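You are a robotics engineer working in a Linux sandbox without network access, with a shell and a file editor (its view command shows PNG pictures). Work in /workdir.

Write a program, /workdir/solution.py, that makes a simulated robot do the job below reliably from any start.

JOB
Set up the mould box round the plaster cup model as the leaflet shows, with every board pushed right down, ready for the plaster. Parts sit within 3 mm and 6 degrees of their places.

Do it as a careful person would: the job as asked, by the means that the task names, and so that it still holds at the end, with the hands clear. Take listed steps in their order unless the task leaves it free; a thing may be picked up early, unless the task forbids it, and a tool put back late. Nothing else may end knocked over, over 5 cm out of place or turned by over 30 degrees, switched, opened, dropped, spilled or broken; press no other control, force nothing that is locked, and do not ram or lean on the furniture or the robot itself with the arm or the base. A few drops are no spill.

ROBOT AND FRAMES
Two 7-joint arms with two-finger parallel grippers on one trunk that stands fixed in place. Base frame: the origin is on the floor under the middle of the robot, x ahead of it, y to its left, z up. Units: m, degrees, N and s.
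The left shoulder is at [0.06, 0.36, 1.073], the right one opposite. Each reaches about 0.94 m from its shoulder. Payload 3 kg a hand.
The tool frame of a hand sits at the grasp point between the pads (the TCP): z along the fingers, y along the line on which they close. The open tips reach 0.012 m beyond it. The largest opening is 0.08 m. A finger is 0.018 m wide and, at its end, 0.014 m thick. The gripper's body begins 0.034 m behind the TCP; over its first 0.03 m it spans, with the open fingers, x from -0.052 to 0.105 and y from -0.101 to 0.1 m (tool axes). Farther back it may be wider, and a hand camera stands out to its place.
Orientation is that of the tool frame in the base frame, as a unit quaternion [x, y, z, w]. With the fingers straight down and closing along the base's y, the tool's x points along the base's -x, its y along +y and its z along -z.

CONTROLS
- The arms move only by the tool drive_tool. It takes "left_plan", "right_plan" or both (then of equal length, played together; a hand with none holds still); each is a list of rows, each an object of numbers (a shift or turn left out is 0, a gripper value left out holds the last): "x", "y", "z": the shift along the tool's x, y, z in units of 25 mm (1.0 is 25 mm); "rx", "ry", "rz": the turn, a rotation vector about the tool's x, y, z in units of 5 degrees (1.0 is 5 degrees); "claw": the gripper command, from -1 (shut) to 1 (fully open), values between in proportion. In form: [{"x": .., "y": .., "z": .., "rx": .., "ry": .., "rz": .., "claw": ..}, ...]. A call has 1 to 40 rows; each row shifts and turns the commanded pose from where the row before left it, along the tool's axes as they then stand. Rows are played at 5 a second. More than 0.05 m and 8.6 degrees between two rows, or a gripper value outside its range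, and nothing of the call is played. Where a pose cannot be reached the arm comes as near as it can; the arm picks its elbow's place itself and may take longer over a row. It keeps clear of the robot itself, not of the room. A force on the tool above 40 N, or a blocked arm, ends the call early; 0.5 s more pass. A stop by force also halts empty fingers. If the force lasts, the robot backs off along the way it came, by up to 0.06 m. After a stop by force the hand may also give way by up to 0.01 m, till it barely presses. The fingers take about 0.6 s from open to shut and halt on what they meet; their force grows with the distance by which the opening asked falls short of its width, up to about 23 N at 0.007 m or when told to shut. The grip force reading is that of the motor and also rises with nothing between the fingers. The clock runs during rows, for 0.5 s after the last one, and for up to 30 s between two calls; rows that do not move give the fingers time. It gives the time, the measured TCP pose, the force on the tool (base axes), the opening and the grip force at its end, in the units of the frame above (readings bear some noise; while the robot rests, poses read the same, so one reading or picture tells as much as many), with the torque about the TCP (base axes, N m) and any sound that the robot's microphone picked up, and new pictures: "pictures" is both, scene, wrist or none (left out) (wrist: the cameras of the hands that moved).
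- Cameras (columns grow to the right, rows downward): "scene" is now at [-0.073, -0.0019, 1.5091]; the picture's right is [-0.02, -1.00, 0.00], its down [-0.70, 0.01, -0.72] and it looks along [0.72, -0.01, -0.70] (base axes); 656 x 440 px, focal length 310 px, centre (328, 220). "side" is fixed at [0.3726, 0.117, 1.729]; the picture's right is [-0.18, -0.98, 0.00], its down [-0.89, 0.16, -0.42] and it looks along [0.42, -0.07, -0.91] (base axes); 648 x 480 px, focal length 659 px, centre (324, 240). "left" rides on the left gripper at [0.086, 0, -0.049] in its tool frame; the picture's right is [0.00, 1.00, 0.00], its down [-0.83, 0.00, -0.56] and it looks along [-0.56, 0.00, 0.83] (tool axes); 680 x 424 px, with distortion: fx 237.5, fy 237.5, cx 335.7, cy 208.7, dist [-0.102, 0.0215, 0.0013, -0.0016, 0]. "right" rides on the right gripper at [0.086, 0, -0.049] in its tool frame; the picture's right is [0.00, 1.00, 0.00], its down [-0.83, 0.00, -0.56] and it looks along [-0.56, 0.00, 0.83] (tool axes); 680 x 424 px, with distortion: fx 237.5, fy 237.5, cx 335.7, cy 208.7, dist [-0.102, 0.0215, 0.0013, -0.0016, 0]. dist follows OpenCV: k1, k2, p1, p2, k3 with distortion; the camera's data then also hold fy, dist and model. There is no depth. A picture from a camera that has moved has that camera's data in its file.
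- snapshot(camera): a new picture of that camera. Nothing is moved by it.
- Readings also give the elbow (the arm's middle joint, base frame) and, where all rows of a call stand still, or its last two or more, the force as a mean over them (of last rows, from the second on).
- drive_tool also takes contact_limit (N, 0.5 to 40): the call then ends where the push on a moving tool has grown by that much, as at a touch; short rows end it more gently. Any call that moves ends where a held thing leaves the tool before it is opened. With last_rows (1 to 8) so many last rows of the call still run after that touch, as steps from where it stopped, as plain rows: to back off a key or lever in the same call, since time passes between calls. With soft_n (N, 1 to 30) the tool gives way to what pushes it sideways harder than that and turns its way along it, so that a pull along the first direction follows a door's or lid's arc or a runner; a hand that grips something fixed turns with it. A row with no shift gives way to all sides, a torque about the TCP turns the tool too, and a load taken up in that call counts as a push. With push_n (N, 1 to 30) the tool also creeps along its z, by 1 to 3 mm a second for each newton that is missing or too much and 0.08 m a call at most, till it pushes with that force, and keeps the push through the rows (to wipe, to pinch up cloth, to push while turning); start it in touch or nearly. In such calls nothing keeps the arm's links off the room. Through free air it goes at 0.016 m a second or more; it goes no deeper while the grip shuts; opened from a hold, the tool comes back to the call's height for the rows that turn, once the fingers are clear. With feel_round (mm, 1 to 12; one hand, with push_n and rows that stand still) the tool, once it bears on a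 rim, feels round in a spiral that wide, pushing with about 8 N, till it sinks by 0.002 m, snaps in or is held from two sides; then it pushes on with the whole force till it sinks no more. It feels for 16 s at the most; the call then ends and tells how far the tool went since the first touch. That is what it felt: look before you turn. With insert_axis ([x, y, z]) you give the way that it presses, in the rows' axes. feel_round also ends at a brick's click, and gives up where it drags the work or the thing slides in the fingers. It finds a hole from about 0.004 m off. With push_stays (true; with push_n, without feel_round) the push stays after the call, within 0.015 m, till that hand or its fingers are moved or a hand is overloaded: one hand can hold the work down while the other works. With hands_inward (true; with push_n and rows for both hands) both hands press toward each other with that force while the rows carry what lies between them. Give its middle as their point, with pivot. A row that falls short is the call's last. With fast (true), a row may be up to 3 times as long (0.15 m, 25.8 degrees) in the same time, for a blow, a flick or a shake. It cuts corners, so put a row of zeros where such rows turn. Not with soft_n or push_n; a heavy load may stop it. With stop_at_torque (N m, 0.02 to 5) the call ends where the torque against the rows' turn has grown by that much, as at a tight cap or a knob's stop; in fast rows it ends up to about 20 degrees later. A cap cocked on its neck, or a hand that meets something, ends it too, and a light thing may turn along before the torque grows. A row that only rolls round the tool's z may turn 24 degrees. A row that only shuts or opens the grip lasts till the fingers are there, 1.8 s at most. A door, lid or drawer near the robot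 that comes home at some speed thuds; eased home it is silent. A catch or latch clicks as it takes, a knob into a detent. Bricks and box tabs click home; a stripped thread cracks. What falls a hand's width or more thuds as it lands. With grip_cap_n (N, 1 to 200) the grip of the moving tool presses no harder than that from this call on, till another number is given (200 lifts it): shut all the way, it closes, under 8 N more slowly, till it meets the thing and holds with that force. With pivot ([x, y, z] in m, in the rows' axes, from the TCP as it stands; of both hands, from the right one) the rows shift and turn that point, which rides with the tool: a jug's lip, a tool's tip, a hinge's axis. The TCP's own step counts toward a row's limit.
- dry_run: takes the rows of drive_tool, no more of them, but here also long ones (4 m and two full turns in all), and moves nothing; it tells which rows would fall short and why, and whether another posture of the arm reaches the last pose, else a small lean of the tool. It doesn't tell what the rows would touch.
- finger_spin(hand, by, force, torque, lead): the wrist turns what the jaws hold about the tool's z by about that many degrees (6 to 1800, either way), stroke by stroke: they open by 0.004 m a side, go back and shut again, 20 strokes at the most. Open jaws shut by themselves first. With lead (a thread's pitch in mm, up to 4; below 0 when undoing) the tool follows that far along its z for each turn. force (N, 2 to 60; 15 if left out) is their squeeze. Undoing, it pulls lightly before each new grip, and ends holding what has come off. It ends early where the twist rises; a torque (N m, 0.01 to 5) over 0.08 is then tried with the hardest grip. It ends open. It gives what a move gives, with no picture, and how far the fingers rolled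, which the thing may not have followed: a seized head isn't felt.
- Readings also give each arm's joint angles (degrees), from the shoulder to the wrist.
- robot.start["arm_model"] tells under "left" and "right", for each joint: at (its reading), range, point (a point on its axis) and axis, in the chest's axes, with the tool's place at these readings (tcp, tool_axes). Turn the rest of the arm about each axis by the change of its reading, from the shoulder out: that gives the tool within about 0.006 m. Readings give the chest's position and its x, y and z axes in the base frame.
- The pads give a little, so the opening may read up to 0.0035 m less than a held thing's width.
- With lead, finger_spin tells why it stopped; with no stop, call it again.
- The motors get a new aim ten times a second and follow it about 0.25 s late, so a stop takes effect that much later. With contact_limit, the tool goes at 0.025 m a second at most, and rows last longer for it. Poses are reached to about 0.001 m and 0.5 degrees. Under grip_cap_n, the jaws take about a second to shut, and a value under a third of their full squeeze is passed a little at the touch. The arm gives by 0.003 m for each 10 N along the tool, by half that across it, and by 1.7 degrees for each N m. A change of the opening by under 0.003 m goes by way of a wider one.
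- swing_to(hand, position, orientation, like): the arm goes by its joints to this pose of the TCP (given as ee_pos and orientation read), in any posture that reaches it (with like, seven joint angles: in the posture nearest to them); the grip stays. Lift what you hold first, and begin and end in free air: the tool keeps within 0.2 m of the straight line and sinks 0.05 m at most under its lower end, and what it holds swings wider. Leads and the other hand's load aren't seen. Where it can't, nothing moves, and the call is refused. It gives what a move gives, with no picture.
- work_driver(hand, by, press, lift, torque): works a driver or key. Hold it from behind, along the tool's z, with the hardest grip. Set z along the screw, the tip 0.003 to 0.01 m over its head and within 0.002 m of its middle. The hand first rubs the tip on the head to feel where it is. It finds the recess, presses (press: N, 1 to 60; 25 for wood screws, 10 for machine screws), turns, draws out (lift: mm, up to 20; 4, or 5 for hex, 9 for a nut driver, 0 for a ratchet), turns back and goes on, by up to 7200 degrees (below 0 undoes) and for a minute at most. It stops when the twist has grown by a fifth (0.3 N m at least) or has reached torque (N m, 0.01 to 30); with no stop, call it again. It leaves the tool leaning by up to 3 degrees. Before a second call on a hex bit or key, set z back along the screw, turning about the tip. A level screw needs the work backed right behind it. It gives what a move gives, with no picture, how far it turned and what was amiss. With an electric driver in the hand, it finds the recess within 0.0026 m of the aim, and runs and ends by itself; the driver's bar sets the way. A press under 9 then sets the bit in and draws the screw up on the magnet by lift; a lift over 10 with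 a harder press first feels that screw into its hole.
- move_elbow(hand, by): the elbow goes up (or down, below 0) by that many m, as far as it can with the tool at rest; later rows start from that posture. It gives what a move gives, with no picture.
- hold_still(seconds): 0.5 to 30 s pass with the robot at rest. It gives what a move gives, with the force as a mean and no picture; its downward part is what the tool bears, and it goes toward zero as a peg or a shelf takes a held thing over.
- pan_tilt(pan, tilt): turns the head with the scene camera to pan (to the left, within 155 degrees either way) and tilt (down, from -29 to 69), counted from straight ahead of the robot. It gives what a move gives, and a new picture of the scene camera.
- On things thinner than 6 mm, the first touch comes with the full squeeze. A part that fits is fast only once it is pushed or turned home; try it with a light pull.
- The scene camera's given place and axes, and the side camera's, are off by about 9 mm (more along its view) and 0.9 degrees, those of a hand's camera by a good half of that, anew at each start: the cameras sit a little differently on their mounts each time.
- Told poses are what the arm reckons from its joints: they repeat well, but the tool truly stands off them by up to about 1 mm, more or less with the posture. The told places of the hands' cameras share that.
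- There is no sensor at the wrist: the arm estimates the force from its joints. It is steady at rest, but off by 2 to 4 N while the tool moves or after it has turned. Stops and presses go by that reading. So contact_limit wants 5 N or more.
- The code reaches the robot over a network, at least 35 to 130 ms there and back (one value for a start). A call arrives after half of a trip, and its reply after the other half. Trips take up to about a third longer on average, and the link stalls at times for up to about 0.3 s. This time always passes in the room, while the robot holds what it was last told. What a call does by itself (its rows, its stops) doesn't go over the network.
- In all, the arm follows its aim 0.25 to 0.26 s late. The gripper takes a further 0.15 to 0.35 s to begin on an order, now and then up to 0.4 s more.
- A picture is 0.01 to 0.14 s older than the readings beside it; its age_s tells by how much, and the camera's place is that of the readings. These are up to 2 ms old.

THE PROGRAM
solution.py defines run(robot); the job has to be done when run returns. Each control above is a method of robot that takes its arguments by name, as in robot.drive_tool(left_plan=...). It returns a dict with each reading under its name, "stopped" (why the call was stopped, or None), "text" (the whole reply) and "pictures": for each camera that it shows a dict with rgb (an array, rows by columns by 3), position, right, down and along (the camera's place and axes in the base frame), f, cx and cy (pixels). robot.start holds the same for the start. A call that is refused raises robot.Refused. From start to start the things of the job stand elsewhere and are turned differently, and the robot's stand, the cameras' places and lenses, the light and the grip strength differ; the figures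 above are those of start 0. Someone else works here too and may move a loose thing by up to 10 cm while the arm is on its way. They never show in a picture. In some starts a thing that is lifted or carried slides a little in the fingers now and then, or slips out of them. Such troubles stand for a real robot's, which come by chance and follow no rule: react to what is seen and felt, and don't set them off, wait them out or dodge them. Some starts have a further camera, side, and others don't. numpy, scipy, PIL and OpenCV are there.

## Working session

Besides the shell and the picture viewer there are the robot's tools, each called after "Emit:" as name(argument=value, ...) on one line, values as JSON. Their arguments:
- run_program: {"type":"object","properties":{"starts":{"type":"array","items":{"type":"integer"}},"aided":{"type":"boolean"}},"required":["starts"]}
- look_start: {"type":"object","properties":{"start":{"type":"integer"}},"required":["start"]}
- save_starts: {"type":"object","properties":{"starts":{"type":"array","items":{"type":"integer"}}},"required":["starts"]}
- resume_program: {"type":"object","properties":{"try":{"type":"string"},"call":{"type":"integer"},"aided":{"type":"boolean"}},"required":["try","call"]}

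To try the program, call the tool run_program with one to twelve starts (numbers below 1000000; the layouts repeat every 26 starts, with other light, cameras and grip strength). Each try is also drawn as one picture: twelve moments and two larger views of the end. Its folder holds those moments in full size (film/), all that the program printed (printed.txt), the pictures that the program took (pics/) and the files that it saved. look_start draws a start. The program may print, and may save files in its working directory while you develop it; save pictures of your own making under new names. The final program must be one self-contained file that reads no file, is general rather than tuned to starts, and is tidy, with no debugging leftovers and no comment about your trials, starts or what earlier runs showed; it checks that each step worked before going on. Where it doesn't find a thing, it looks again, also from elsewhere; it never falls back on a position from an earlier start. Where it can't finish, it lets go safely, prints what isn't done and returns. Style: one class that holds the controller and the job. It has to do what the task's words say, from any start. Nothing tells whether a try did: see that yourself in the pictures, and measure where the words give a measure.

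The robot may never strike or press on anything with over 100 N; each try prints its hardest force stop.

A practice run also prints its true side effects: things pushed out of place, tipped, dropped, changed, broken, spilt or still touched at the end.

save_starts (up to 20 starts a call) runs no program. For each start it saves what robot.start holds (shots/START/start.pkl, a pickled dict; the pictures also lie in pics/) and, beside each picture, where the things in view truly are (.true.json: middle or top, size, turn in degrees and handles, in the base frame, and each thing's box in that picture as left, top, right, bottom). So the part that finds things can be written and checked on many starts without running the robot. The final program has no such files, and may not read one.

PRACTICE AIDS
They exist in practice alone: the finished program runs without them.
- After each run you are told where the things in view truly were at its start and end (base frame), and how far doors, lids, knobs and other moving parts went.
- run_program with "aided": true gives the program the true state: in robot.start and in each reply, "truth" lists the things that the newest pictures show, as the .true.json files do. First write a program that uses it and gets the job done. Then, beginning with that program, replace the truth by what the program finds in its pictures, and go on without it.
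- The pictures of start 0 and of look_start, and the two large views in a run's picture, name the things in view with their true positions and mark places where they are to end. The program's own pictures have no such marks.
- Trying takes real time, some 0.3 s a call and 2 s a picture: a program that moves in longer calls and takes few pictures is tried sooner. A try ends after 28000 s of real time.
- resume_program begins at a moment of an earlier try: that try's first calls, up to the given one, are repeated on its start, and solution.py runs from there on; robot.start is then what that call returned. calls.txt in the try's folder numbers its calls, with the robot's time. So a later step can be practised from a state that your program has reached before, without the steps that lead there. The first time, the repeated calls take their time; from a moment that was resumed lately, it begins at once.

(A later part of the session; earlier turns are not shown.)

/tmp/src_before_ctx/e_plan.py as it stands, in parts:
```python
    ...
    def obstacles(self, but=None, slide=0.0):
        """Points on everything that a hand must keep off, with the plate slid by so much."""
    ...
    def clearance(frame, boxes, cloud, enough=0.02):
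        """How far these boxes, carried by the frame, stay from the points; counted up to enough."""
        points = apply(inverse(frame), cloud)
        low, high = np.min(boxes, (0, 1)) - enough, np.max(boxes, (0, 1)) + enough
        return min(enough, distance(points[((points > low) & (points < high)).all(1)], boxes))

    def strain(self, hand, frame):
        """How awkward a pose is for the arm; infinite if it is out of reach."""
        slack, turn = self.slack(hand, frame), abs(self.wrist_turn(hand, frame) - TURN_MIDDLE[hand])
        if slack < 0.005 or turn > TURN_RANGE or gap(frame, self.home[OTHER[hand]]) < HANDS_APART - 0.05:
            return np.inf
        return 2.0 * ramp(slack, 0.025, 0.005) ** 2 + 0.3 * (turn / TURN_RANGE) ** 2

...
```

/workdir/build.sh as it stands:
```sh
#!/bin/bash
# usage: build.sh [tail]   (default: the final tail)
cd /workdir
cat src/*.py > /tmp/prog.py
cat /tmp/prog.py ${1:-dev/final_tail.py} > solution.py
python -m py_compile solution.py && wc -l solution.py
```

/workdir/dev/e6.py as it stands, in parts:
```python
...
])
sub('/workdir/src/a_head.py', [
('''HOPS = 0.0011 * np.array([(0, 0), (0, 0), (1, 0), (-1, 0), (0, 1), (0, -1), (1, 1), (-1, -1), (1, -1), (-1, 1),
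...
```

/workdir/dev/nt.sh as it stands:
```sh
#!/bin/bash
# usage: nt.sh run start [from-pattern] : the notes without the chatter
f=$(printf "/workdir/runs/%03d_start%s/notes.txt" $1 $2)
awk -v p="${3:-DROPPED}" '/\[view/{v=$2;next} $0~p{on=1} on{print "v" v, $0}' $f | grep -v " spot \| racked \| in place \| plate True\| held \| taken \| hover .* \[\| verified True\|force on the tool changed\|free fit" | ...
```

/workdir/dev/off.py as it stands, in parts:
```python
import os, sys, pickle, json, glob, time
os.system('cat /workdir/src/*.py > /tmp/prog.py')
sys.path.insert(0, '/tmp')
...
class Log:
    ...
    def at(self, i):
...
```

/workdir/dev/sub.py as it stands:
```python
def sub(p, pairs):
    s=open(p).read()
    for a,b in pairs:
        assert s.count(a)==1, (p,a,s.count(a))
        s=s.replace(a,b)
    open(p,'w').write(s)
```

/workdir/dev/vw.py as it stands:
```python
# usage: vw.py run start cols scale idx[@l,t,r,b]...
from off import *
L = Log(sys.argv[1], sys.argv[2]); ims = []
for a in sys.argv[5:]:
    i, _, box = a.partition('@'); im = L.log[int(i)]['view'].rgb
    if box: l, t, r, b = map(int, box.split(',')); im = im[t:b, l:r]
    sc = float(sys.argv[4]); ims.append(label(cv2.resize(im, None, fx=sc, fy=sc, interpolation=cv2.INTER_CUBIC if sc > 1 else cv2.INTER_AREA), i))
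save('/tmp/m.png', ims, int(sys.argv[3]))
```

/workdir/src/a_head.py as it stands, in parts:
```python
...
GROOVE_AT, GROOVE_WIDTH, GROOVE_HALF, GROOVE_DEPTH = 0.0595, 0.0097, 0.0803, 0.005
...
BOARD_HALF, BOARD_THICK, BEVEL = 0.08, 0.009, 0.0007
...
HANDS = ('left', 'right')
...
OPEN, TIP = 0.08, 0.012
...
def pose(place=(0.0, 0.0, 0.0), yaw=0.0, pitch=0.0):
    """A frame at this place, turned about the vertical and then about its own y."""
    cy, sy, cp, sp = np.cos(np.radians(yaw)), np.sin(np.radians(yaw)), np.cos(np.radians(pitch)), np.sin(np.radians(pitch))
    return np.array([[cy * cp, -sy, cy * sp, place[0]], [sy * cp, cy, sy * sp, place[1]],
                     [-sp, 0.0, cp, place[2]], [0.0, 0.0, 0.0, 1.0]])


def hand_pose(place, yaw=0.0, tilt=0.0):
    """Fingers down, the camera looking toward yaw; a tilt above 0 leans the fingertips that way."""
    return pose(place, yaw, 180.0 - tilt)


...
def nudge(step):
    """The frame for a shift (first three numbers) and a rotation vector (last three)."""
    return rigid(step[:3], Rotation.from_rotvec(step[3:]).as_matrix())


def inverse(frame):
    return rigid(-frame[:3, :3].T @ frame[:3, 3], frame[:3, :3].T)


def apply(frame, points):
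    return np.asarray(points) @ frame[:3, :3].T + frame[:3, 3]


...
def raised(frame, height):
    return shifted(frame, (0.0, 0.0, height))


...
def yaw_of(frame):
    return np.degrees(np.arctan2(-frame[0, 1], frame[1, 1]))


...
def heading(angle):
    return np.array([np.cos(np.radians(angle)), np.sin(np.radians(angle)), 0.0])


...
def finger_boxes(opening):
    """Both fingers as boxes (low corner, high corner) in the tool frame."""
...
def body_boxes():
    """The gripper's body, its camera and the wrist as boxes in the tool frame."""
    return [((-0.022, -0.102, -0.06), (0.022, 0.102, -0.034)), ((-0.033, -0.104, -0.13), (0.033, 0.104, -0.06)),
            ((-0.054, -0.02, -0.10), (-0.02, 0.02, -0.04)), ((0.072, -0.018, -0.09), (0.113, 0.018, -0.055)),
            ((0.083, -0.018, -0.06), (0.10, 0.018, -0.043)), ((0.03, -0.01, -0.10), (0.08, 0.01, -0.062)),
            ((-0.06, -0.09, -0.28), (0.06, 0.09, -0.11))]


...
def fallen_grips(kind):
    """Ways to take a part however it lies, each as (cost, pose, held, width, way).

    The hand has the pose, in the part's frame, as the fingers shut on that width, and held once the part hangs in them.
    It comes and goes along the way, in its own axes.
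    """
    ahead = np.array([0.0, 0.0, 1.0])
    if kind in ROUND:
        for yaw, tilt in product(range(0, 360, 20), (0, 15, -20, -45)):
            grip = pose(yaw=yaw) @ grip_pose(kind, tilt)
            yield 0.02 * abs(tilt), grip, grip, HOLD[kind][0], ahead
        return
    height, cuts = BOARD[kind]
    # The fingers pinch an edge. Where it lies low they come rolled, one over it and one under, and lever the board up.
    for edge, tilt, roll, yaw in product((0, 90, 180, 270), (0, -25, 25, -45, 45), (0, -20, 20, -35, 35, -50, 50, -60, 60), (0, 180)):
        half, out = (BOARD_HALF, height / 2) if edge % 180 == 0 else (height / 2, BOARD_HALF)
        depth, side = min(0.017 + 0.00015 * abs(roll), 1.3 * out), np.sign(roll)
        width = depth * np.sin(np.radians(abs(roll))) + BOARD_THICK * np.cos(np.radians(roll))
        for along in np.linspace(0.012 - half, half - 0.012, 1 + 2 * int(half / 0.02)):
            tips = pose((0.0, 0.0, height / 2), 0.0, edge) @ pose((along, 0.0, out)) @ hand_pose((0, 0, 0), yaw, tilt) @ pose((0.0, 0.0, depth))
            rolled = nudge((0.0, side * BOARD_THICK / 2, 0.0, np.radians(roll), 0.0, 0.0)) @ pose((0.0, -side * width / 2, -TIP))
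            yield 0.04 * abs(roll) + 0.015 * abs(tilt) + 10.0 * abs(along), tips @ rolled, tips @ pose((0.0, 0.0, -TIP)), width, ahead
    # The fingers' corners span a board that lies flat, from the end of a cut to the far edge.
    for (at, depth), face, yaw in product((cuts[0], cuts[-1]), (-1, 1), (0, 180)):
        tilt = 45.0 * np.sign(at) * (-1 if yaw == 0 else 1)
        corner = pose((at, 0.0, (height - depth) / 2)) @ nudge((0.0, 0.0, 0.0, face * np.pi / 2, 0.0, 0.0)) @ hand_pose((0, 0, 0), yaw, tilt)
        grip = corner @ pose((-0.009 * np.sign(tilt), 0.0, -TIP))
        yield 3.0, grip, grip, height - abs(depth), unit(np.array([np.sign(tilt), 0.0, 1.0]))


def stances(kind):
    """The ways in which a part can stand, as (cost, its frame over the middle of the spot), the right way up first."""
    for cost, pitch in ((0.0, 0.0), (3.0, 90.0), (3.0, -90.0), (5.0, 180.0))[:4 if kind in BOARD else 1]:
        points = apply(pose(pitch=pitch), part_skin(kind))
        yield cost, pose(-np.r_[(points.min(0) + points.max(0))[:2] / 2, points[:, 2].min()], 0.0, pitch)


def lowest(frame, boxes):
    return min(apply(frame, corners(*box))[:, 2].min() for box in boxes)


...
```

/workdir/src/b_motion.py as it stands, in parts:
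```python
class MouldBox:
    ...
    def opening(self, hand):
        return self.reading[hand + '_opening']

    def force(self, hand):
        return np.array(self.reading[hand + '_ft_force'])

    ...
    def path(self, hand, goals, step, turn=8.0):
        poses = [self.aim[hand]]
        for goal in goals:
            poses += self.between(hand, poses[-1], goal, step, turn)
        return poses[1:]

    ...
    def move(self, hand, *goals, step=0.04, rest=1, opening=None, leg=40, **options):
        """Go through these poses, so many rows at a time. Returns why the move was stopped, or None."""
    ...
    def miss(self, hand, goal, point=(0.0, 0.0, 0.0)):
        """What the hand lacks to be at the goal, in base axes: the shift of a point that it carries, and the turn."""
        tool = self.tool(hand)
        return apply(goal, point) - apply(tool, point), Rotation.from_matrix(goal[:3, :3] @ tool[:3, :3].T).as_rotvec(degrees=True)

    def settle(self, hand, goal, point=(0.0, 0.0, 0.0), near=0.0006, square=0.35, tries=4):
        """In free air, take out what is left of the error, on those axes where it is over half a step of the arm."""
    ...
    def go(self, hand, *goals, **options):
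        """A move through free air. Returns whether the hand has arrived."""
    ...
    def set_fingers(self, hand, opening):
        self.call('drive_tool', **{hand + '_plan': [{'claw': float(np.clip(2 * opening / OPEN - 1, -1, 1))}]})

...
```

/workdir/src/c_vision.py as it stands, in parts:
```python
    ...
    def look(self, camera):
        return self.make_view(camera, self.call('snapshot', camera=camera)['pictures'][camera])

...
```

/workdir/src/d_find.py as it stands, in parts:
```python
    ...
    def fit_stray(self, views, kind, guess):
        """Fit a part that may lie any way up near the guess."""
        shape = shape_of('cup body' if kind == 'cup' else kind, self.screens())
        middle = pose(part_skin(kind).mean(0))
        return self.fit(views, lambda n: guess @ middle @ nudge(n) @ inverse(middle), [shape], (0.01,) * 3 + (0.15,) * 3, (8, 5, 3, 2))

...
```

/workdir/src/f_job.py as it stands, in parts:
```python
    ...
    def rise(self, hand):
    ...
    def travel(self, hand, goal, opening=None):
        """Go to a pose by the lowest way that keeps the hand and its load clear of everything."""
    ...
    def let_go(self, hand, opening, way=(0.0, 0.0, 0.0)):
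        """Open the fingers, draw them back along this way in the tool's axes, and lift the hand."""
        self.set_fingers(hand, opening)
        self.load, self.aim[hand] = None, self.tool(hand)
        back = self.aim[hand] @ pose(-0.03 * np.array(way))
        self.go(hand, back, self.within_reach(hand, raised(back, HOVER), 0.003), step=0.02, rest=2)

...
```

```bash
cd /workdir/dev; ./nt.sh 13 142 DROPPED 330 | grep "survey\|RESCUE\|stood\|lifted" | head -40; echo; ./nt.sh 13 145 DROPPED 300 | grep "survey\|RESCUE" | head -6
```

```text
v71 236 360.2 survey {} [0.650 0.076] [('pale', ([ 0.695, -0.079, 0.745]), ([0.003, 0.094 , 0.995]))]
v71 236 360.2 RESCUE pale ('left', 3.117, (0.037), ([0.017 , 0. , 0.072]), ([ 0.003, -0.702, -0.712 ]), ([0.798, 0.201, 0.74 ]), ([-0., 0., 1.]))
v71 240 384.3 lifted 0.010 [-2.3 0.9 -1.3]
v72 245 392.9 stood [-0.000 0.000 -0.017] [ 0.511 -0.030 0.100]
v77 259 410.9 survey {'pale': 1} [0.649 0.076] [('dark', ([ 0.674, -0.168, 0.743]), ([-0.004 , 0.999, -0.010])), ('dark', ([ 0.735, -0.033, 0.763]), ([ 0.189, -0.256, 0.947]))]
v82 272 457.9 survey {'bar': 1} [0.650 0.077 ] [('dark', ([ 0.736, -0.034 , 0.763]), ([ 0.173 , -0.263 , 0.949])), ('pale', ([ 0.708, -0.057, 0.756 ]), ([ 0.131, -0.257, 0.957])), ('dark', ([ 0.674 , -0.168, 0.743]), ([ 0.000, -1. , -0.009]))]
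v87 283 500.6 survey {'pale': 1} [0.650 0.077] [('dark', ([ 0.674, -0.168, 0.743]), ([ 0.004, -0.999, -0.012])), ('bar', ([0.793, 0.010, 0.772]), ([-0.191, 0.133 , 0.972])), ('dark', ([ 0.736, -0.033, 0.764 ]), ([ 0.188, -0.260, 0.946]))]
v87 283 500.6 RESCUE dark ('left', 0.506, (0.022), ([0.034, 0. , 0.08 ]), ([ 0.092 , 0.308, -0.946]), ([0.838, 0.241, 0.74 ]), ([-0., 0., 1.]))
v87 288 549.0 lifted 0.008 [ 1.8 1.1 -2.4]
v88 292 556.5 stood [-0.001 -0.000 0.000] [-0.083 0.312 0.100]
v93 306 574.6 survey {} [0.650 0.076] [('pale', ([ 0.708, -0.055, 0.758]), ([ 0.175 , -0.255, 0.950])), ('dark', ([ 0.673, -0.168, 0.743]), ([-0.002, -1. , -0.008])), ('bar', ([0.795, 0.003, 0.805]), ([-0.191, -0.117, -0.974]))]
v93 306 574.6 RESCUE pale ('left', 0.327, (0.022), ([0.017, 0. , 0.08 ]), ([ 0.095 , 0.294, -0.950]), ([0.678, 0.241, 0.74 ]), ([-0., 0., 1.]))
v93 310 618.2 lifted 0.008 [ 2.3 -0.5 -2.2]
v94 315 626.9 stood [-0.001 0.000 0.001] [0.059 0.221 0.017]
v99 329 644.3 survey {} [0.649 0.076] [('dark', ([ 0.673, -0.168, 0.744 ]), ([-0.002, -1. , -0.008])), ('bar', ([0.794, 0.004, 0.806]), ([-0.187, -0.107, -0.976]))]
v99 329 644.3 RESCUE bar ('left', 4.380, (0.022), ([-0.013, 0. , 0.003]), ([ 0.415 , -0.387, -0.823 ]), ([0.661, 0.181, 0.82 ]), ([-1., 0., 0.]))
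v99 333 689.1 lifted 0.008 [-2.8 2. -3.7]
v100 338 702.4 stood [ 0.000 0.001 -0.003] [ 0.043 -0.077 -0.105]
v105 352 724.0 survey {} [0.649 0.076] [('bar', ([0.703, 0.182 , 0.820]), ([-1. , -0.000, -0.005])), ('dark', ([ 0.673, -0.168, 0.744]), ([ 0.003 , 0.999, -0.010]))]
v105 352 724.0 RESCUE bar ('left', 2.127, (0.022), ([-0.047, -0. , 0.030]), ([ 0.710, 0.021 , -0.703]), ([ 0.658, -0.118, 0.74 ]), ([-0., 0., 1.]))
v105 356 767.0 lifted 0.008 [ 1.1 -0.7 0. ]
v106 361 780.7 stood [ 0.000 0. -0.007] [ 0.005 0.429 -0.056]
v111 375 804.0 survey {} [0.65 0.076] [('bar', ([ 0.660, -0.119, 0.746]), ([-0.082, -0.007, 0.996])), ('dark', ([ 0.673, -0.168 , 0.745]), ([ 0.002, 0.999, -0.011]))]
v111 375 804.0 RESCUE bar ('left', 0.218, (0.022), ([-0.017, 0. , 0.029]), ([ 0.075, -0.035, -0.996]), ([0.638, 0.221, 0.74 ]), ([-0., 0., 1.]))
v111 379 843.5 lifted 0.008 [-0.4 -2.6 -0.1]
v112 384 851.3 stood [-0.000 0.000 -0.021] [-0.083 -0.312 -0.100]
v117 398 870.8 survey {} [0.65 0.076] [('bar', ([0.636, 0.219, 0.756]), ([-0.102, -0.005, 0.994])), ('pale', ([0.797, 0.199, 0.743]), ([-0.002, -0.985, 0.171 ])), ('dark', ([ 0.673, -0.169 , 0.744]), ([-0.000, -1. , -0.009])), ('pale', ([0.658 , 0.236, 0.744]), ([-0.001, 1. , 0.009])), ('dark', ([0.847, 0.245, 0.744]), ([ 0.003,
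v117 398 870.8 RESCUE bar ('left', 0.066, (0.022), ([-0. , 0. , 0.029]), ([-0.046, -0.091, -0.994]), ([0.658, 0.201, 0.74 ]), ([-0., 0., 1.]))
v117 402 916.1 lifted 0.008 [0.4 2.1 0.1]
v118 407 923.4 stood [-0.000 0.000 -0.020] [ 0.511 -0.030 0.257]
v123 421 941.2 survey {} [0.650 0.076] [('bar', ([0.659 , 0.198, 0.757 ]), ([-0.207, 0.100, 0.973])), ('pale', ([0.797 , 0.199, 0.744]), ([0.005, 0.985, 0.167])), ('dark', ([ 0.673, -0.168, 0.744]), ([ 0.002, 0.999, -0.013])), ('pale', ([0.658, 0.236, 0.745]), ([-0.002, -1. , -0.001])), ('dark', ([0.846, 0.245, 0.745]), ([ 0.004
v123 421 941.2 RESCUE bar ('left', 0.080, (0.022), ([-0. , 0. , 0.029]), ([ 0.020, -0.229, -0.973]), ([0.658, 0.201, 0.74 ]), ([-0., 0., 1.]))
v123 425 985.2 lifted 0.008 [-0.4 0.5 1.1]
v124 430 991.2 stood [-0.000 -0.000 -0.017] [ 0.141 -0.213 0.100]
v129 444 1009.4 survey {} [0.649 0.076] [('bar', ([0.660, 0.196, 0.757 ]), ([-0.212, 0.204, 0.955])), ('pale', ([0.797 , 0.199, 0.743]), ([ 0.000, -0.984, 0.174])), ('dark', ([ 0.673, -0.168, 0.744]), ([ 0.002, 1. , -0.007])), ('pale', ([0.657, 0.237 , 0.745]), ([ 0.004, -1. , -0.005 ])), ('dark', ([0.847, 0.246, 0.745 ]), ([ 0.
v129 444 1009.4 RESCUE bar ('left', 0.133, (0.022), ([-0. , 0. , 0.029]), ([-0.074, -0.285, -0.955]), ([0.798, 0.121, 0.74 ]), ([-0., 0., 1.]))
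v129 448 1053.5 lifted 0.008 [ 0.2 -0.1 -3. ]
v130 452 1059.9 stood [ 0.000 -0.000 -0.000] [-0.213 -0.141 0.001]
v135 466 1077.8 survey {} [0.649 0.076] [('pale', ([0.797, 0.199, 0.742]), ([-0.004, -0.983, 0.178])), ('dark', ([ 0.674 , -0.169, 0.743]), ([-0.001, -0.999, -0.01 ])), ('pale', ([0.657, 0.236, 0.744]), ([ 0.000, -1. , 0.008])), ('dark', ([0.847, 0.246, 0.744]), ([-0.000, -1. , -0.009]))]
v135 466 1077.8 RESCUE pale None

v88 312 452.0 survey {} [0.658 0.065] [('dark', ([ 0.693, -0.199, 0.746]), ([ 0.004, -0.125, 0.992])), ('dark', ([ 0.715, -0.077, 0.767]), ([-0.012, 0.999, -0.001]))]
v88 312 452.0 RESCUE dark ('left', 0.711, (0.022), ([-0.002, 0. , 0.080]), ([ 0.413, -0.129, -0.901]), ([0.816, 0.208, 0.74 ]), ([-0., 0., 1.]))
v94 338 516.8 survey {} [0.658 0.066] [('dark', ([ 0.715, -0.077 , 0.767]), ([ 0.011, -0.999, -0.002]))]
v94 338 516.8 RESCUE dark ('left', 2.982, (0.040), ([-0.017, 0. , 0.071]), ([ 0.430, 0.257, -0.864]), ([0.676, 0.208, 0.74 ]), ([-0., 0., 1.]))
v99 356 570.2 survey {} [0.657 0.066] [('bar', ([ 0.771, -0.077, 0.746]), ([0.003, 0.121 , 0.992])), ('dark', ([ 0.725, -0.069, 0.766]), ([-0.010, 0.999, 0.001]))]
v99 356 570.2 RESCUE dark ('left', 2.978, (0.040), ([-0.017, 0. , 0.071]), ([ 0.412, 0.280, -0.866]), ([0.676, 0.228, 0.74 ]), ([-0., 0., 1.]))
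```

```bash
cd /workdir/dev; python vw.py 13 142 2 1.3 131 133 134 135; python - <<'EOF'
from off import *
L=Log(13,142); e=L.log[135]
for t in e['truth']: print({k:t[k] for k in t if k in('name','centre','foot_top_z','yaw','size')})
m,v=L.at(135)
for p in m.loose: print(p.kind,p.stray,p.frame[:3].round(3).tolist())
print([s.done for s in m.steps], m.leaflet)
print(L.start['arm_model']['left'])
EOF
```

```text
{'name': 'casting plate', 'centre': [0.65, 0.077, 0.769], 'size': [0.18, 0.18, 0.058], 'yaw': -85.0, 'foot_top_z': [0.74, 0.798]}
{'name': 'mould key', 'centre': [0.683, 0.117, 0.772], 'size': [0.019, 0.019, 0.016], 'yaw': -103.0, 'foot_top_z': [0.764, 0.78]}
{'name': 'mould key', 'centre': [0.616, 0.037, 0.772], 'size': [0.019, 0.019, 0.016], 'yaw': -66.0, 'foot_top_z': [0.764, 0.78]}
{'name': 'mould key', 'centre': [0.69, 0.044, 0.772], 'size': [0.019, 0.019, 0.016], 'yaw': -91.0, 'foot_top_z': [0.764, 0.78]}
{'name': 'mould key', 'centre': [0.61, 0.111, 0.772], 'size': [0.019, 0.019, 0.016], 'yaw': -158.0, 'foot_top_z': [0.764, 0.78]}
{'name': 'pouring collar', 'centre': [0.65, 0.077, 0.77], 'size': [0.059, 0.059, 0.012], 'yaw': -113.0, 'foot_top_z': [0.764, 0.776]}
{'name': 'plaster cup model', 'centre': [0.649, 0.077, 0.802], 'size': [0.054, 0.054, 0.052], 'yaw': -160.0, 'foot_top_z': [0.776, 0.828]}
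{'name': 'foot ring', 'centre': [0.65, 0.077, 0.826], 'size': [0.03, 0.03, 0.01], 'yaw': 49.0, 'foot_top_z': [0.821, 0.831]}
{'name': 'pale cottle board', 'centre': [0.835, 0.221, 0.75], 'size': [0.16, 0.009, 0.085], 'yaw': -62.0, 'foot_top_z': [0.74, 0.761]}
{'name': 'dark cottle board', 'centre': [0.884, 0.267, 0.744], 'size': [0.16, 0.009, 0.085], 'yaw': -62.0, 'foot_top_z': [0.74, 0.749]}
{'name': 'pale cottle board', 'centre': [0.691, 0.265, 0.744], 'size': [0.16, 0.009, 0.085], 'yaw': -51.0, 'foot_top_z': [0.74, 0.749]}
{'name': 'dark cottle board', 'centre': [0.71, -0.189, 0.744], 'size': [0.16, 0.009, 0.085], 'yaw': -120.0, 'foot_top_z': [0.74, 0.749]}
{'name': 'bridge bar', 'centre': [0.798, 0.121, 0.757], 'size': [0.16, 0.009, 0.034], 'yaw': -60.0, 'foot_top_z': [0.74, 0.774]}
{'name': 'board rack', 'centre': [0.724, -0.023, 0.772], 'size': [0.18, 0.11, 0.022], 'yaw': -142.0, 'foot_top_z': [0.74, 0.803]}
{'name': 'mould box leaflet', 'centre': [1.068, -0.023, 0.873], 'size': [0.42, 0.193, 0.265], 'yaw': -106.0, 'foot_top_z': [0.74, 1.005]}
{'name': 'colour pot', 'centre': [0.715, 0.392, 0.75], 'size': [0.037, 0.037, 0.021], 'yaw': -84.0, 'foot_top_z': [0.74, 0.761]}
pale True [[0.474, 0.154, 0.867, 0.797], [-0.88, 0.083, 0.467, 0.2], [0.0, -0.985, 0.174, 0.744]]
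dark True [[0.5, 0.005, 0.866, 0.674], [0.866, -0.006, -0.5, -0.169], [0.003, 1.0, -0.007, 0.744]]
pale True [[0.634, -0.001, 0.774, 0.658], [-0.774, -0.006, 0.634, 0.237], [0.004, -1.0, -0.005, 0.745]]
dark True [[-0.479, 0.011, 0.878, 0.847], [0.878, 0.003, 0.479, 0.246], [0.003, 1.0, -0.011, 0.745]]
[True, True, True, True, True, True, True, False, False, False, False, False] [[ 0.824   0.2756  0.4951  0.9737]
 [-0.2363  0.9613 -0.142   0.025 ]
 [-0.515   0.      0.8572  0.74  ]
 [ 0.      0.      0.      1.    ]]
{'at': [10.34, -17.45, 8.63, 135.19, 2.91, 62.04, 17.21], 'range': [[-164.0, 164.0], [-99.0, 99.0], [-164.0, 164.0], [6.0, 174.0], [-164.0, 164.0], [-33.0, 179.0], [-209.0, 119.0]], 'point': [[0.06, 0.36, 0.0], [0.06, 0.36, 0.0], [-0.0332, 0.377, 0.3015], [0.0411, 0.3509, 0.3259], [0.4009, 0.235, 0.2191], [0.4009, 0.235, 0.2191], [0.485, 0.2089, 0.1122]], 'axis': [[0.0, 0.0, -1.0], [0.1796, 0.9837, 0.0], [0.295, -0.0538, -0.954], [0.3183, 0.9469, 0.045], [-0.8442, 0.2616, 0.4679], [0.2961, 0.9552, 0.0002], [-0.0011, 0.0001, 1.0]], 'slides': [False, False, False, False, False, False, False], 'tcp': [0.4851, 0.2089, 0.0122], 'tool_axes': [[-1.0, 0.0002, -0.0011], [0.0002, 1.0, -0.0001], [0.0011, -0.0001, -1.0]]}
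```

View /tmp/m.png

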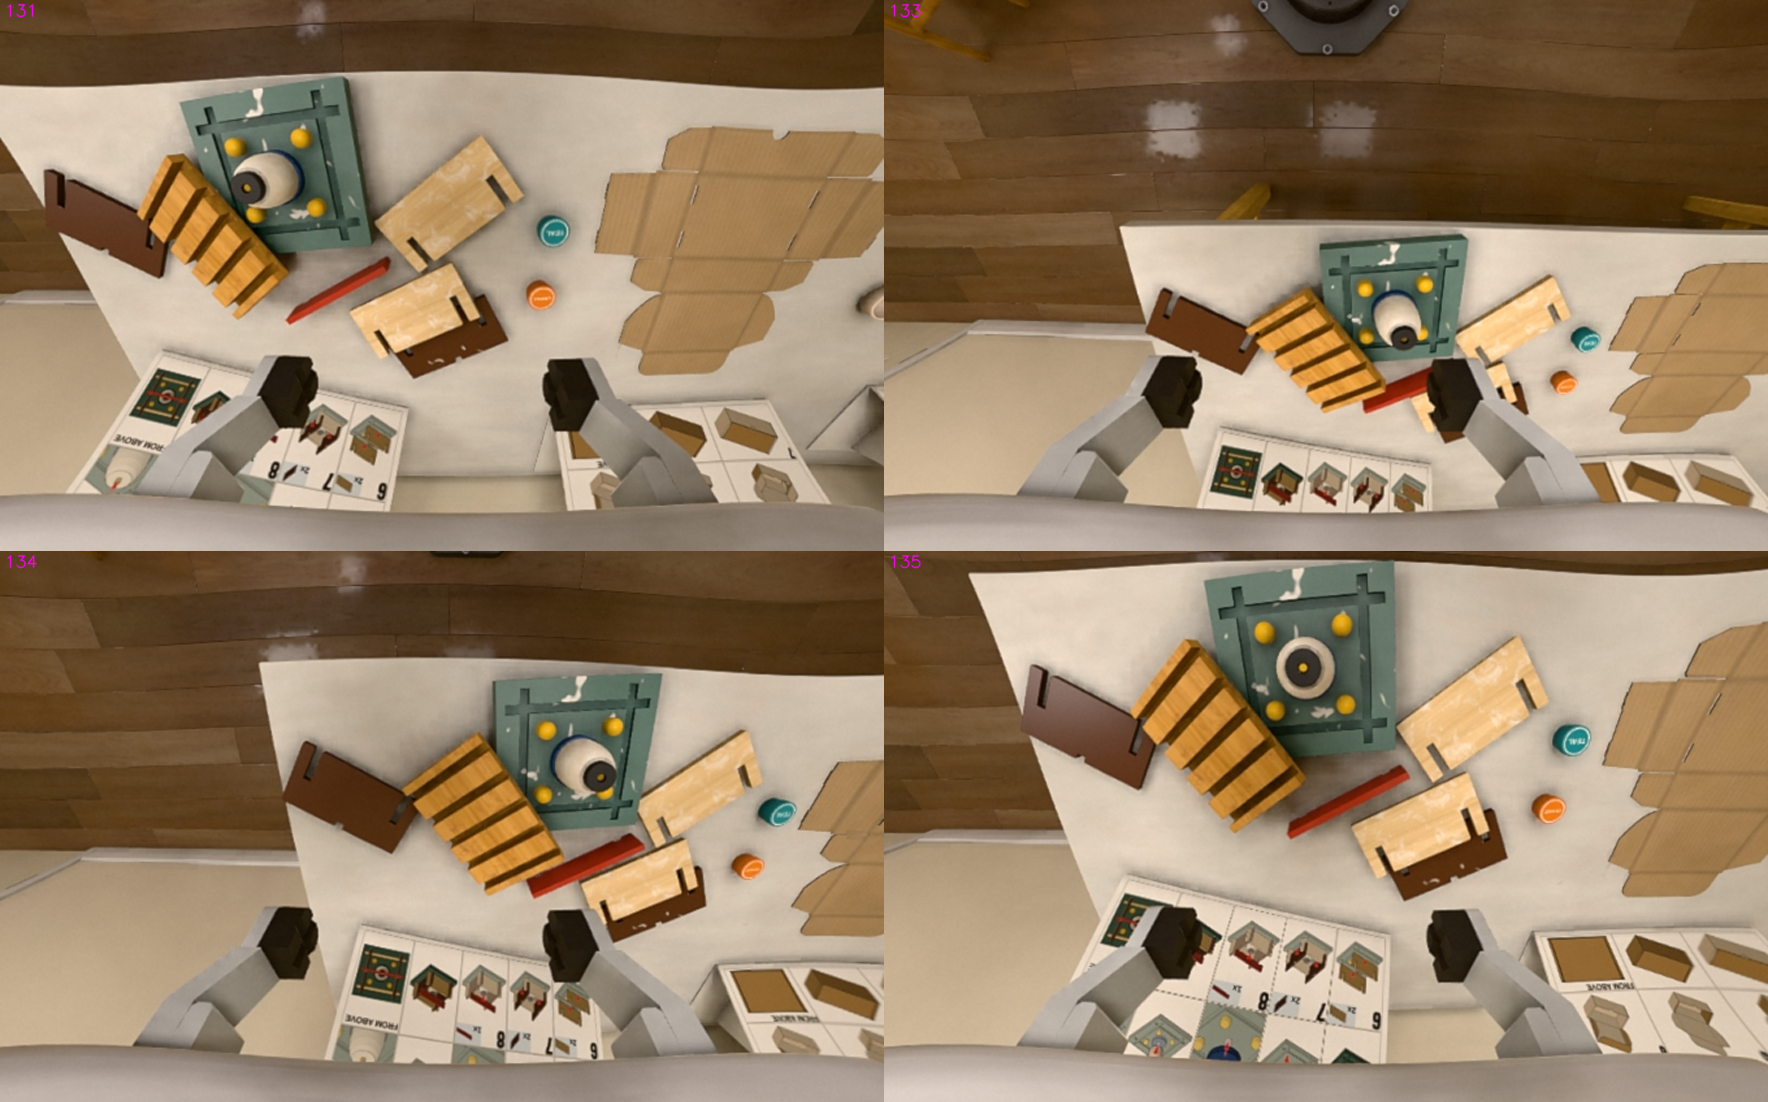

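```bash
cd /workdir/dev; cat > t53.py <<'EOF'
from off import *
L=Log(13,142); m,v=L.at(135)
for n,p in enumerate(m.loose):
    if not p.stray: continue
    cloud=m.obstacles(p)
    for k,(cost,grip,held,width,way) in enumerate([g for g in fallen_grips(p.kind) if g[0]==3.0 and g[4][0]!=0]):
        pick=p.frame@grip
        if pick[2,2]>-0.3: continue
        fb=finger_boxes(width+.013)
        print(n,p.kind,k,pick[:3,3],pick[:3,2],'yaw %.0f'%yaw_of(pick),[round(m.strain(h,pick),2) for h in HANDS],'clear %.3f %.3f'%(m.clearance(pick,fb,cloud),m.clearance(pick,body_boxes(),cloud)),'low %.4f %.4f'%(lowest(pick,fb),lowest(pick,body_boxes())))
EOF
python t53.py
```

```text
0 pale 2 [0.7839 0.2628 0.762 ] [ 0.444  -0.5641 -0.6961] yaw -62 [np.float64(0.0), inf] clear -0.006 0.003 low 0.7398 0.7184
0 pale 3 [0.7839 0.2628 0.762 ] [ 0.444  -0.5641 -0.6961] yaw 118 [inf, inf] clear -0.006 0.003 low 0.7398 0.7487
0 pale 6 [0.8424 0.1543 0.762 ] [-0.2269  0.6808 -0.6964] yaw -62 [inf, inf] clear 0.007 -0.001 low 0.7399 0.7488
0 pale 7 [0.8424 0.1543 0.762 ] [-0.2269  0.6808 -0.6964] yaw 118 [inf, inf] clear 0.007 -0.001 low 0.7399 0.7185
1 dark 0 [ 0.6981 -0.2541  0.7586] [ 0.3497  0.6169 -0.705 ] yaw 60 [inf, np.float64(0.0)] clear -0.003 -0.009 low 0.7433 0.7171
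1 dark 1 [ 0.6981 -0.2541  0.7586] [ 0.3497  0.6169 -0.705 ] yaw -120 [inf, inf] clear -0.003 -0.010 low 0.7433 0.7483
1 dark 4 [ 0.7597 -0.1473  0.7589] [-0.3568 -0.6081 -0.7091] yaw 60 [inf, inf] clear 0.011 0.006 low 0.7436 0.7491
1 dark 5 [ 0.7597 -0.1473  0.7589] [-0.3568 -0.6081 -0.7091] yaw -120 [inf, inf] clear 0.011 -0.006 low 0.7436 0.7181
2 pale 2 [0.6353 0.2982 0.7599] [ 0.4472 -0.5515 -0.7042] yaw -51 [np.float64(0.0), inf] clear 0.020 0.003 low 0.7447 0.7183
2 pale 3 [0.6353 0.2982 0.7599] [ 0.4472 -0.5515 -0.7042] yaw 129 [inf, inf] clear 0.020 0.007 low 0.7447 0.7496
2 pale 6 [0.7134 0.2029 0.7604] [-0.449   0.5425 -0.71  ] yaw -51 [inf, inf] clear -0.002 -0.006 low 0.7452 0.7507
2 pale 7 [0.7134 0.2029 0.7604] [-0.449   0.5425 -0.71  ] yaw 129 [inf, inf] clear -0.002 -0.006 low 0.7452 0.7198
3 dark 0 [0.9328 0.2226 0.759 ] [-0.3467  0.6187 -0.705 ] yaw 119 [inf, inf] clear -0.000 -0.023 low 0.7435 0.7174
3 dark 1 [0.9328 0.2226 0.759 ] [-0.3467  0.6187 -0.705 ] yaw -61 [inf, inf] clear -0.000 -0.023 low 0.7435 0.7486
3 dark 4 [0.8738 0.3307 0.7593] [ 0.3308 -0.6227 -0.7091] yaw 119 [inf, inf] clear 0.003 -0.003 low 0.7438 0.7494
3 dark 5 [0.8738 0.3307 0.7593] [ 0.3308 -0.6227 -0.7091] yaw -61 [np.float64(0.0), inf] clear 0.003 -0.010 low 0.7438 0.7184
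```

```bash
cd /workdir/dev; cat > /tmp/e2.py <<'EOF'
import sys; sys.path.insert(0,'/workdir/dev')
from sub import sub
S='/workdir/src/'
s=open(S+'a_head.py').read()
a=s.index("    # The fingers' corners span a board"); b=s.index("def stances(kind)")
s=s[:a]+'''    # The fingers span a board that lies flat: a low one anywhere, a tall one with a finger's corner dipped into a cut.
    for end, face, yaw, tilt in product((-1, 1), (-1, 1), (0, 180), (-35, -25, 25) if height > OPEN else (0, -20, 20)):
        side, cut = np.sign(tilt), cuts[0][1] * (height > OPEN)
        aside, dip = (GROOVE_WIDTH / 2 * heading(2 * abs(tilt)))[:2] - (0.0, 0.0004) if cut else (0.0, BOARD_THICK - 0.002)
        corner = pose((end * (GROOVE_AT if cut else 0.035), 0.0, (height - cut) / 2)) @ nudge((0.0, 0.0, 0.0, face * np.pi / 2, 0.0, 0.0)) \\
            @ pose(yaw=yaw) @ hand_pose((-side * aside, 0.0, BOARD_THICK / 2 - dip), 0.0, tilt)
        grip = corner @ pose((-0.009 * side, 0.0, -TIP))
        yield 3.0 + 0.01 * tilt, grip, grip, height - abs(cut), apply(pose(pitch=tilt), ahead)


'''+s[b:]
open(S+'a_head.py','w').write(s)
EOF
python /tmp/e2.py; sed -i 's/if g\[0\]==3.0 and g\[4\]\[0\]!=0\]/if g[3]>0.0335 and g[3] in (0.034,0.085-0.0425)]/; s/^        print(n,p.kind,k,pick/        if min(m.strain(h,pick) for h in HANDS)<9: print(n,p.kind,k,pick[:3,:3]@way,pick/' t53.py; python t53.py
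```

```text
0 pale 6 [ 0.1536  0.0825 -0.9847] [0.7854 0.2599 0.7624] [-0.1463  0.5725 -0.8067] yaw -62 [np.float64(1.79), inf] clear -0.006 0.001 low 0.7402 0.7597
0 pale 7 [ 0.1536  0.0825 -0.9847] [0.7848 0.2609 0.763 ] [-0.0613  0.4468 -0.8925] yaw -62 [np.float64(0.0), inf] clear -0.005 0.009 low 0.7411 0.7664
0 pale 8 [ 0.1536  0.0825 -0.9847] [0.7848 0.2609 0.763 ] [ 0.3397 -0.2972 -0.8923] yaw -62 [np.float64(0.0), inf] clear -0.005 0.010 low 0.7411 0.7566
0 pale 20 [ 0.1536  0.0825 -0.9847] [0.8412 0.1562 0.763 ] [ 0.3397 -0.2972 -0.8923] yaw -62 [np.float64(0.0), inf] clear 0.008 0.003 low 0.7411 0.7566
1 dark 0 [-0.005   0.0063 -1.    ] [ 0.6998 -0.2512  0.7591] [-0.2907 -0.4917 -0.8208] yaw 60 [inf, np.float64(0.0)] clear -0.000 0.020 low 0.7437 0.7609
1 dark 1 [-0.005   0.0063 -1.    ] [ 0.6992 -0.2522  0.7596] [-0.2157 -0.3604 -0.9075] yaw 60 [inf, np.float64(0.0)] clear -0.001 0.020 low 0.7445 0.7731
1 dark 2 [-0.005   0.0063 -1.    ] [ 0.6992 -0.2523  0.7596] [ 0.2066  0.3718 -0.9051] yaw 60 [inf, np.float64(0.0)] clear -0.002 -0.004 low 0.7445 0.7559
1 dark 14 [-0.005   0.0063 -1.    ] [ 0.7586 -0.1492  0.76  ] [ 0.2066  0.3718 -0.9051] yaw 60 [inf, np.float64(0.0)] clear 0.020 0.018 low 0.7449 0.7562
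2 pale 6 [-0.0013 -0.0064 -1.    ] [0.6374 0.2957 0.7604] [-0.3645  0.4385 -0.8215] yaw -51 [np.float64(0.0), inf] clear 0.020 0.020 low 0.7451 0.7624
2 pale 7 [-0.0013 -0.0064 -1.    ] [0.6367 0.2966 0.7609] [-0.2689  0.3212 -0.908 ] yaw -51 [np.float64(0.0), inf] clear 0.020 0.020 low 0.7460 0.7745
2 pale 8 [-0.0013 -0.0064 -1.    ] [0.6366 0.2966 0.7609] [ 0.2667 -0.3327 -0.9045] yaw -51 [np.float64(0.0), inf] clear 0.020 0.005 low 0.7459 0.7571
2 pale 18 [-0.0013 -0.0064 -1.    ] [0.7128 0.2036 0.7609] [-0.3645  0.4385 -0.8215] yaw -51 [np.float64(0.16), inf] clear -0.001 -0.000 low 0.7456 0.7629
2 pale 19 [-0.0013 -0.0064 -1.    ] [0.7121 0.2045 0.7614] [-0.2689  0.3212 -0.908 ] yaw -51 [np.float64(0.0), inf] clear 0.000 0.001 low 0.7464 0.7750
2 pale 20 [-0.0013 -0.0064 -1.    ] [0.7121 0.2046 0.7614] [ 0.2667 -0.3327 -0.9045] yaw -51 [np.float64(0.0), inf] clear 0.000 0.019 low 0.7464 0.7576
3 dark 17 [-0.0113 -0.0028 -0.9999] [0.8748 0.3289 0.7603] [ 0.1923 -0.3735 -0.9075] yaw -61 [np.float64(0.45), inf] clear 0.003 -0.003 low 0.7451 0.7571
```

```bash
cd /workdir/dev; cat > /tmp/x1.py <<'EOF'

    def tell(self, word, hand, kind):
        self.look(hand)
        T = [t for t in self.reading.get('truth', []) if kind in t['name'] and 'board' in t['name']]
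        tool = self.tool(hand)
        if T:
            t = min(T, key=lambda t: np.linalg.norm(t['centre'] - tool[:3, 3]))
            print(word, 'open %.4f' % self.opening(hand), 'in tool', apply(inverse(tool), t['centre']), t['centre'], t['foot_top_z'], self.force(hand), 'view', len(self.log) - 1)

    def run(self):
        for n, k, hand in ((2, 7, 'left'), (2, 8, 'left'), (1, 14, 'right')):
            part = self.loose[n]
            cost, grip, held, width, way = [g for g in fallen_grips(part.kind) if g[3] in (0.034, 0.085 - 0.0425)][k]
            self.rise(hand)
            views = []
            for side in (0.05, 0.0):
                self.travel(hand, raised(part.frame @ grip @ pose((0, side, 0)), 0.07), width + 0.013)
                views.append(self.look(hand))
            self.loose.remove(part) if False else None
            keep = self.loose
            self.loose = [p for p in keep if p is not part]
            fit = self.fit_stray(views, part.kind, part.frame)
            self.loose = keep
            print('fit', fit.share, fit.count, fit.numbers, fit.frame[2])
            part.frame = fit.frame
            pick = fit.frame @ grip
            self.go(hand, pick @ pose(-0.012 * way), step=0.02, rest=2)
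            self.settle(hand, pick @ pose(-0.012 * way))
            print('stopped', self.move(hand, pick, step=0.003, contact_limit=6.0, rest=2), *self.miss(hand, pick))
            self.tell('down', hand, part.kind)
            self.set_fingers(hand, 0.0)
            self.tell('shut', hand, part.kind)
            print('expected', apply(inverse(grip), (0, 0, 0.0425)))
            self.move(hand, raised(pick, 0.03), step=0.008)
            self.tell('lifted', hand, part.kind)
            self.move(hand, raised(pick, 0.12), step=0.025)
            self.tell('high', hand, part.kind)
            self.move(hand, raised(pick, 0.14) @ nudge((0, 0, 0, 0.6, 0, 0)), step=0.025)
            self.tell('rolled', hand, part.kind)
            self.move(hand, raised(pick, 0.12), raised(pick, 0.015), step=0.025)
            self.tell('back', hand, part.kind)
            self.move(hand, pick, step=0.003, contact_limit=6.0)
            self.let_go(hand, width + 0.013, way)
EOF
EXTRA=/tmp/x1.py python mkresume.py 13 142 135
```

```text
1964 solution.py
call 466
```

Emit:
resume_program(try="013_start142", call=466, aided=true)

```text
start 142: the program ran to its end; ended at 1179 s after 74 calls; force stops 0; side effects: none; picture: runs/016_start142/film.png
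truly, at the start (base frame, m): casting plate middle [0.778, 0.082, 0.769], turned -89.0 degrees; mould key middle [0.821, 0.29, 0.748], turned -64.0 degrees; mould key middle [0.758, 0.209, 0.748], turned -72.0 degrees; mould key middle [0.713, 0.226, 0.748], turned -81.0 degrees; mould key middle [0.877, 0.241, 0.748], turned -103.0 degrees; pouring collar middle [0.643, 0.259, 0.746], turned -103.0 degrees; plaster cup model middle [0.607, 0.118, 0.766], turned -105.0 degrees; foot ring middle [0.628, 0.03, 0.745], turned -62.0 degrees; pale cottle board middle [0.695, -0.079, 0.788], turned 0.0 degrees; dark cottle board middle [0.695, -0.116, 0.788], turned 0.0 degrees; pale cottle board middle [0.695, -0.153, 0.788], turned 0.0 degrees; dark cottle board middle [0.695, -0.19, 0.788], turned 0.0 degrees; bridge bar middle [0.695, -0.042, 0.763], turned 0.0 degrees; board rack middle [0.695, -0.116, 0.751], turned -90.0 degrees; colour pot middle [0.715, 0.392, 0.75], turned -84.0 degrees
truly, at the end (base frame, m): casting plate middle [0.65, 0.077, 0.769], turned -85.0 degrees; mould key middle [0.683, 0.117, 0.772], turned -103.0 degrees; mould key middle [0.616, 0.037, 0.772], turned -66.0 degrees; mould key middle [0.69, 0.044, 0.772], turned -91.0 degrees; mould key middle [0.61, 0.111, 0.772], turned -158.0 degrees; pouring collar middle [0.65, 0.077, 0.77], turned -113.0 degrees; plaster cup model middle [0.649, 0.077, 0.802], turned -160.0 degrees; foot ring middle [0.65, 0.077, 0.826], turned 49.0 degrees; pale cottle board middle [0.835, 0.221, 0.75], turned -62.0 degrees; dark cottle board middle [0.884, 0.267, 0.744], turned -62.0 degrees; pale cottle board middle [0.692, 0.265, 0.744], turned -52.0 degrees; dark cottle board middle [0.709, -0.189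, 0.744], turned -120.0 degrees; bridge bar middle [0.798, 0.121, 0.757], turned -60.0 degrees; board rack middle [0.723, -0.023, 0.772], turned -145.0 degrees; mould box leaflet middle [1.068, -0.023, 0.873], turned -106.0 degrees; brown mailer right front ear middle [0.615, 0.547, 0.741], turned to -0.0 degrees (shut 90.0, open 0.0)
truly, parts that move: brown mailer right front ear turns from 90 (shut) to 0 (open) degrees: -0 at the start, -0 to -0 on the way, -0 at the end; brown mailer right inner wall turns from 90 (shut) to 0 (open) degrees: 0 at the start, 0 to 0 on the way, 0 at the end
.0007 -0.0004 -0.0002] [-0.2968  0.1333 -0.1696]
down open 0.0558 in tool [-0.0608  0.0216 -0.0098] [0.691, 0.265, 0.744] [0.74, 0.749] [1.9 1.8 2.1] view 2
shut open 0.0403 in tool [-0.0611  0.0208 -0.0106] [0.691, 0.264, 0.745] [0.74, 0.749] [-0.1  3.3  1.6] view 3
expected [-0.0606  0.0213 -0.0108]
lifted open 0.0403 in tool [-0.0613  0.0203 -0.0094] [0.69, 0.264, 0.773] [0.769, 0.778] [-0.7  2.4 -0.1] view 4
high open 0.0403 in tool [-0.0612  0.0206 -0.0102] [0.69, 0.264, 0.864] [0.859, 0.868] [ 0.1  0.2 -1.2] view 5
rolled open 0.0403 in tool [-0.0612  0.0206 -0.0101] [0.689, 0.269, 0.872] [0.841, 0.903] [1.  0.8 0.9] view 6
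back open 0.0403 in tool [-0.0606  0.0206 -0.0097] [0.69, 0.264, 0.759] [0.754, 0.763] [ 1.2  2.4 -0.5] view 7
fit 0.9024943310657596 398 [-0.0005 -0.     -0.0001 -0.0102  0.006   0.0072] [ 0.001  -1.     -0.001   0.7449]
stopped None [-0.0006  0.0006 -0.0005] [-0.1011 -0.1447 -0.1424]
down open 0.0561 in tool [-0.0456  0.0215  0.0401] [0.691, 0.265, 0.744] [0.74, 0.749] [1.2 2.9 3. ] view 10
shut open 0.0400 in tool [-0.0468  0.0206  0.0391] [0.69, 0.264, 0.745] [0.74, 0.749] [0.4 2.3 2.3] view 11
expected [-0.0473  0.0213  0.0395]
lifted open 0.0400 in tool [-0.0461  0.0205  0.0399] [0.69, 0.264, 0.774] [0.769, 0.779] [ 0.6  0.4 -0.9] view 12
high open 0.0400 in tool [-0.0465  0.0208  0.0403] [0.691, 0.264, 0.864] [0.86, 0.869] [ 1.6  2.7 -0.4] view 13
rolled open 0.0400 in tool [-0.0464  0.0207  0.0395] [0.672, 0.247, 0.881] [0.849, 0.912] [ 1.7  2.4 -1.6] view 14
back open 0.0400 in tool [-0.0466  0.0212  0.04  ] [0.69, 0.264, 0.759] [0.754, 0.764] [1.2 2.  1.2] view 15
fit 1.0 55 [-0.0007  0.0014 -0.001  -0.0178 -0.0074 -0.0076] [-0.0047  0.9999  0.0104  0.7451]
stopped None [ 0.0001 -0.0002  0.0001] [-0.15   -0.1015 -0.2602]
down open 0.0561 in tool [ 0.0599  0.0212 -0.0089] [0.71, -0.189, 0.744] [0.74, 0.749] [0.9 0.  0.1] view 18
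shut open 0.0409 in tool [ 0.0602  0.0221 -0.0099] [0.709, -0.189, 0.745] [0.74, 0.749] [ 0.5  0.  -0.1] view 19
expected [ 0.0606  0.0212 -0.0108]
lifted open 0.0409 in tool [ 0.0606  0.0219 -0.0099] [0.709, -0.189, 0.775] [0.77, 0.779] [-1.  -0.5 -2.5] view 20
high open 0.0409 in tool [ 0.0601  0.0221 -0.0096] [0.709, -0.189, 0.865] [0.86, 0.87] [ 0.  -0.7 -1.7] view 21
rolled open 0.0409 in tool [ 0.0603  0.022  -0.0097] [0.71, -0.183, 0.872] [0.841, 0.903] [ 0.3  1.2 -0.9] view 22
back open 0.0409 in tool [ 0.0605  0.023  -0.0091] [0.708, -0.189, 0.759] [0.754, 0.764] [ 0.4 -0.6 -1.3] view 23
```

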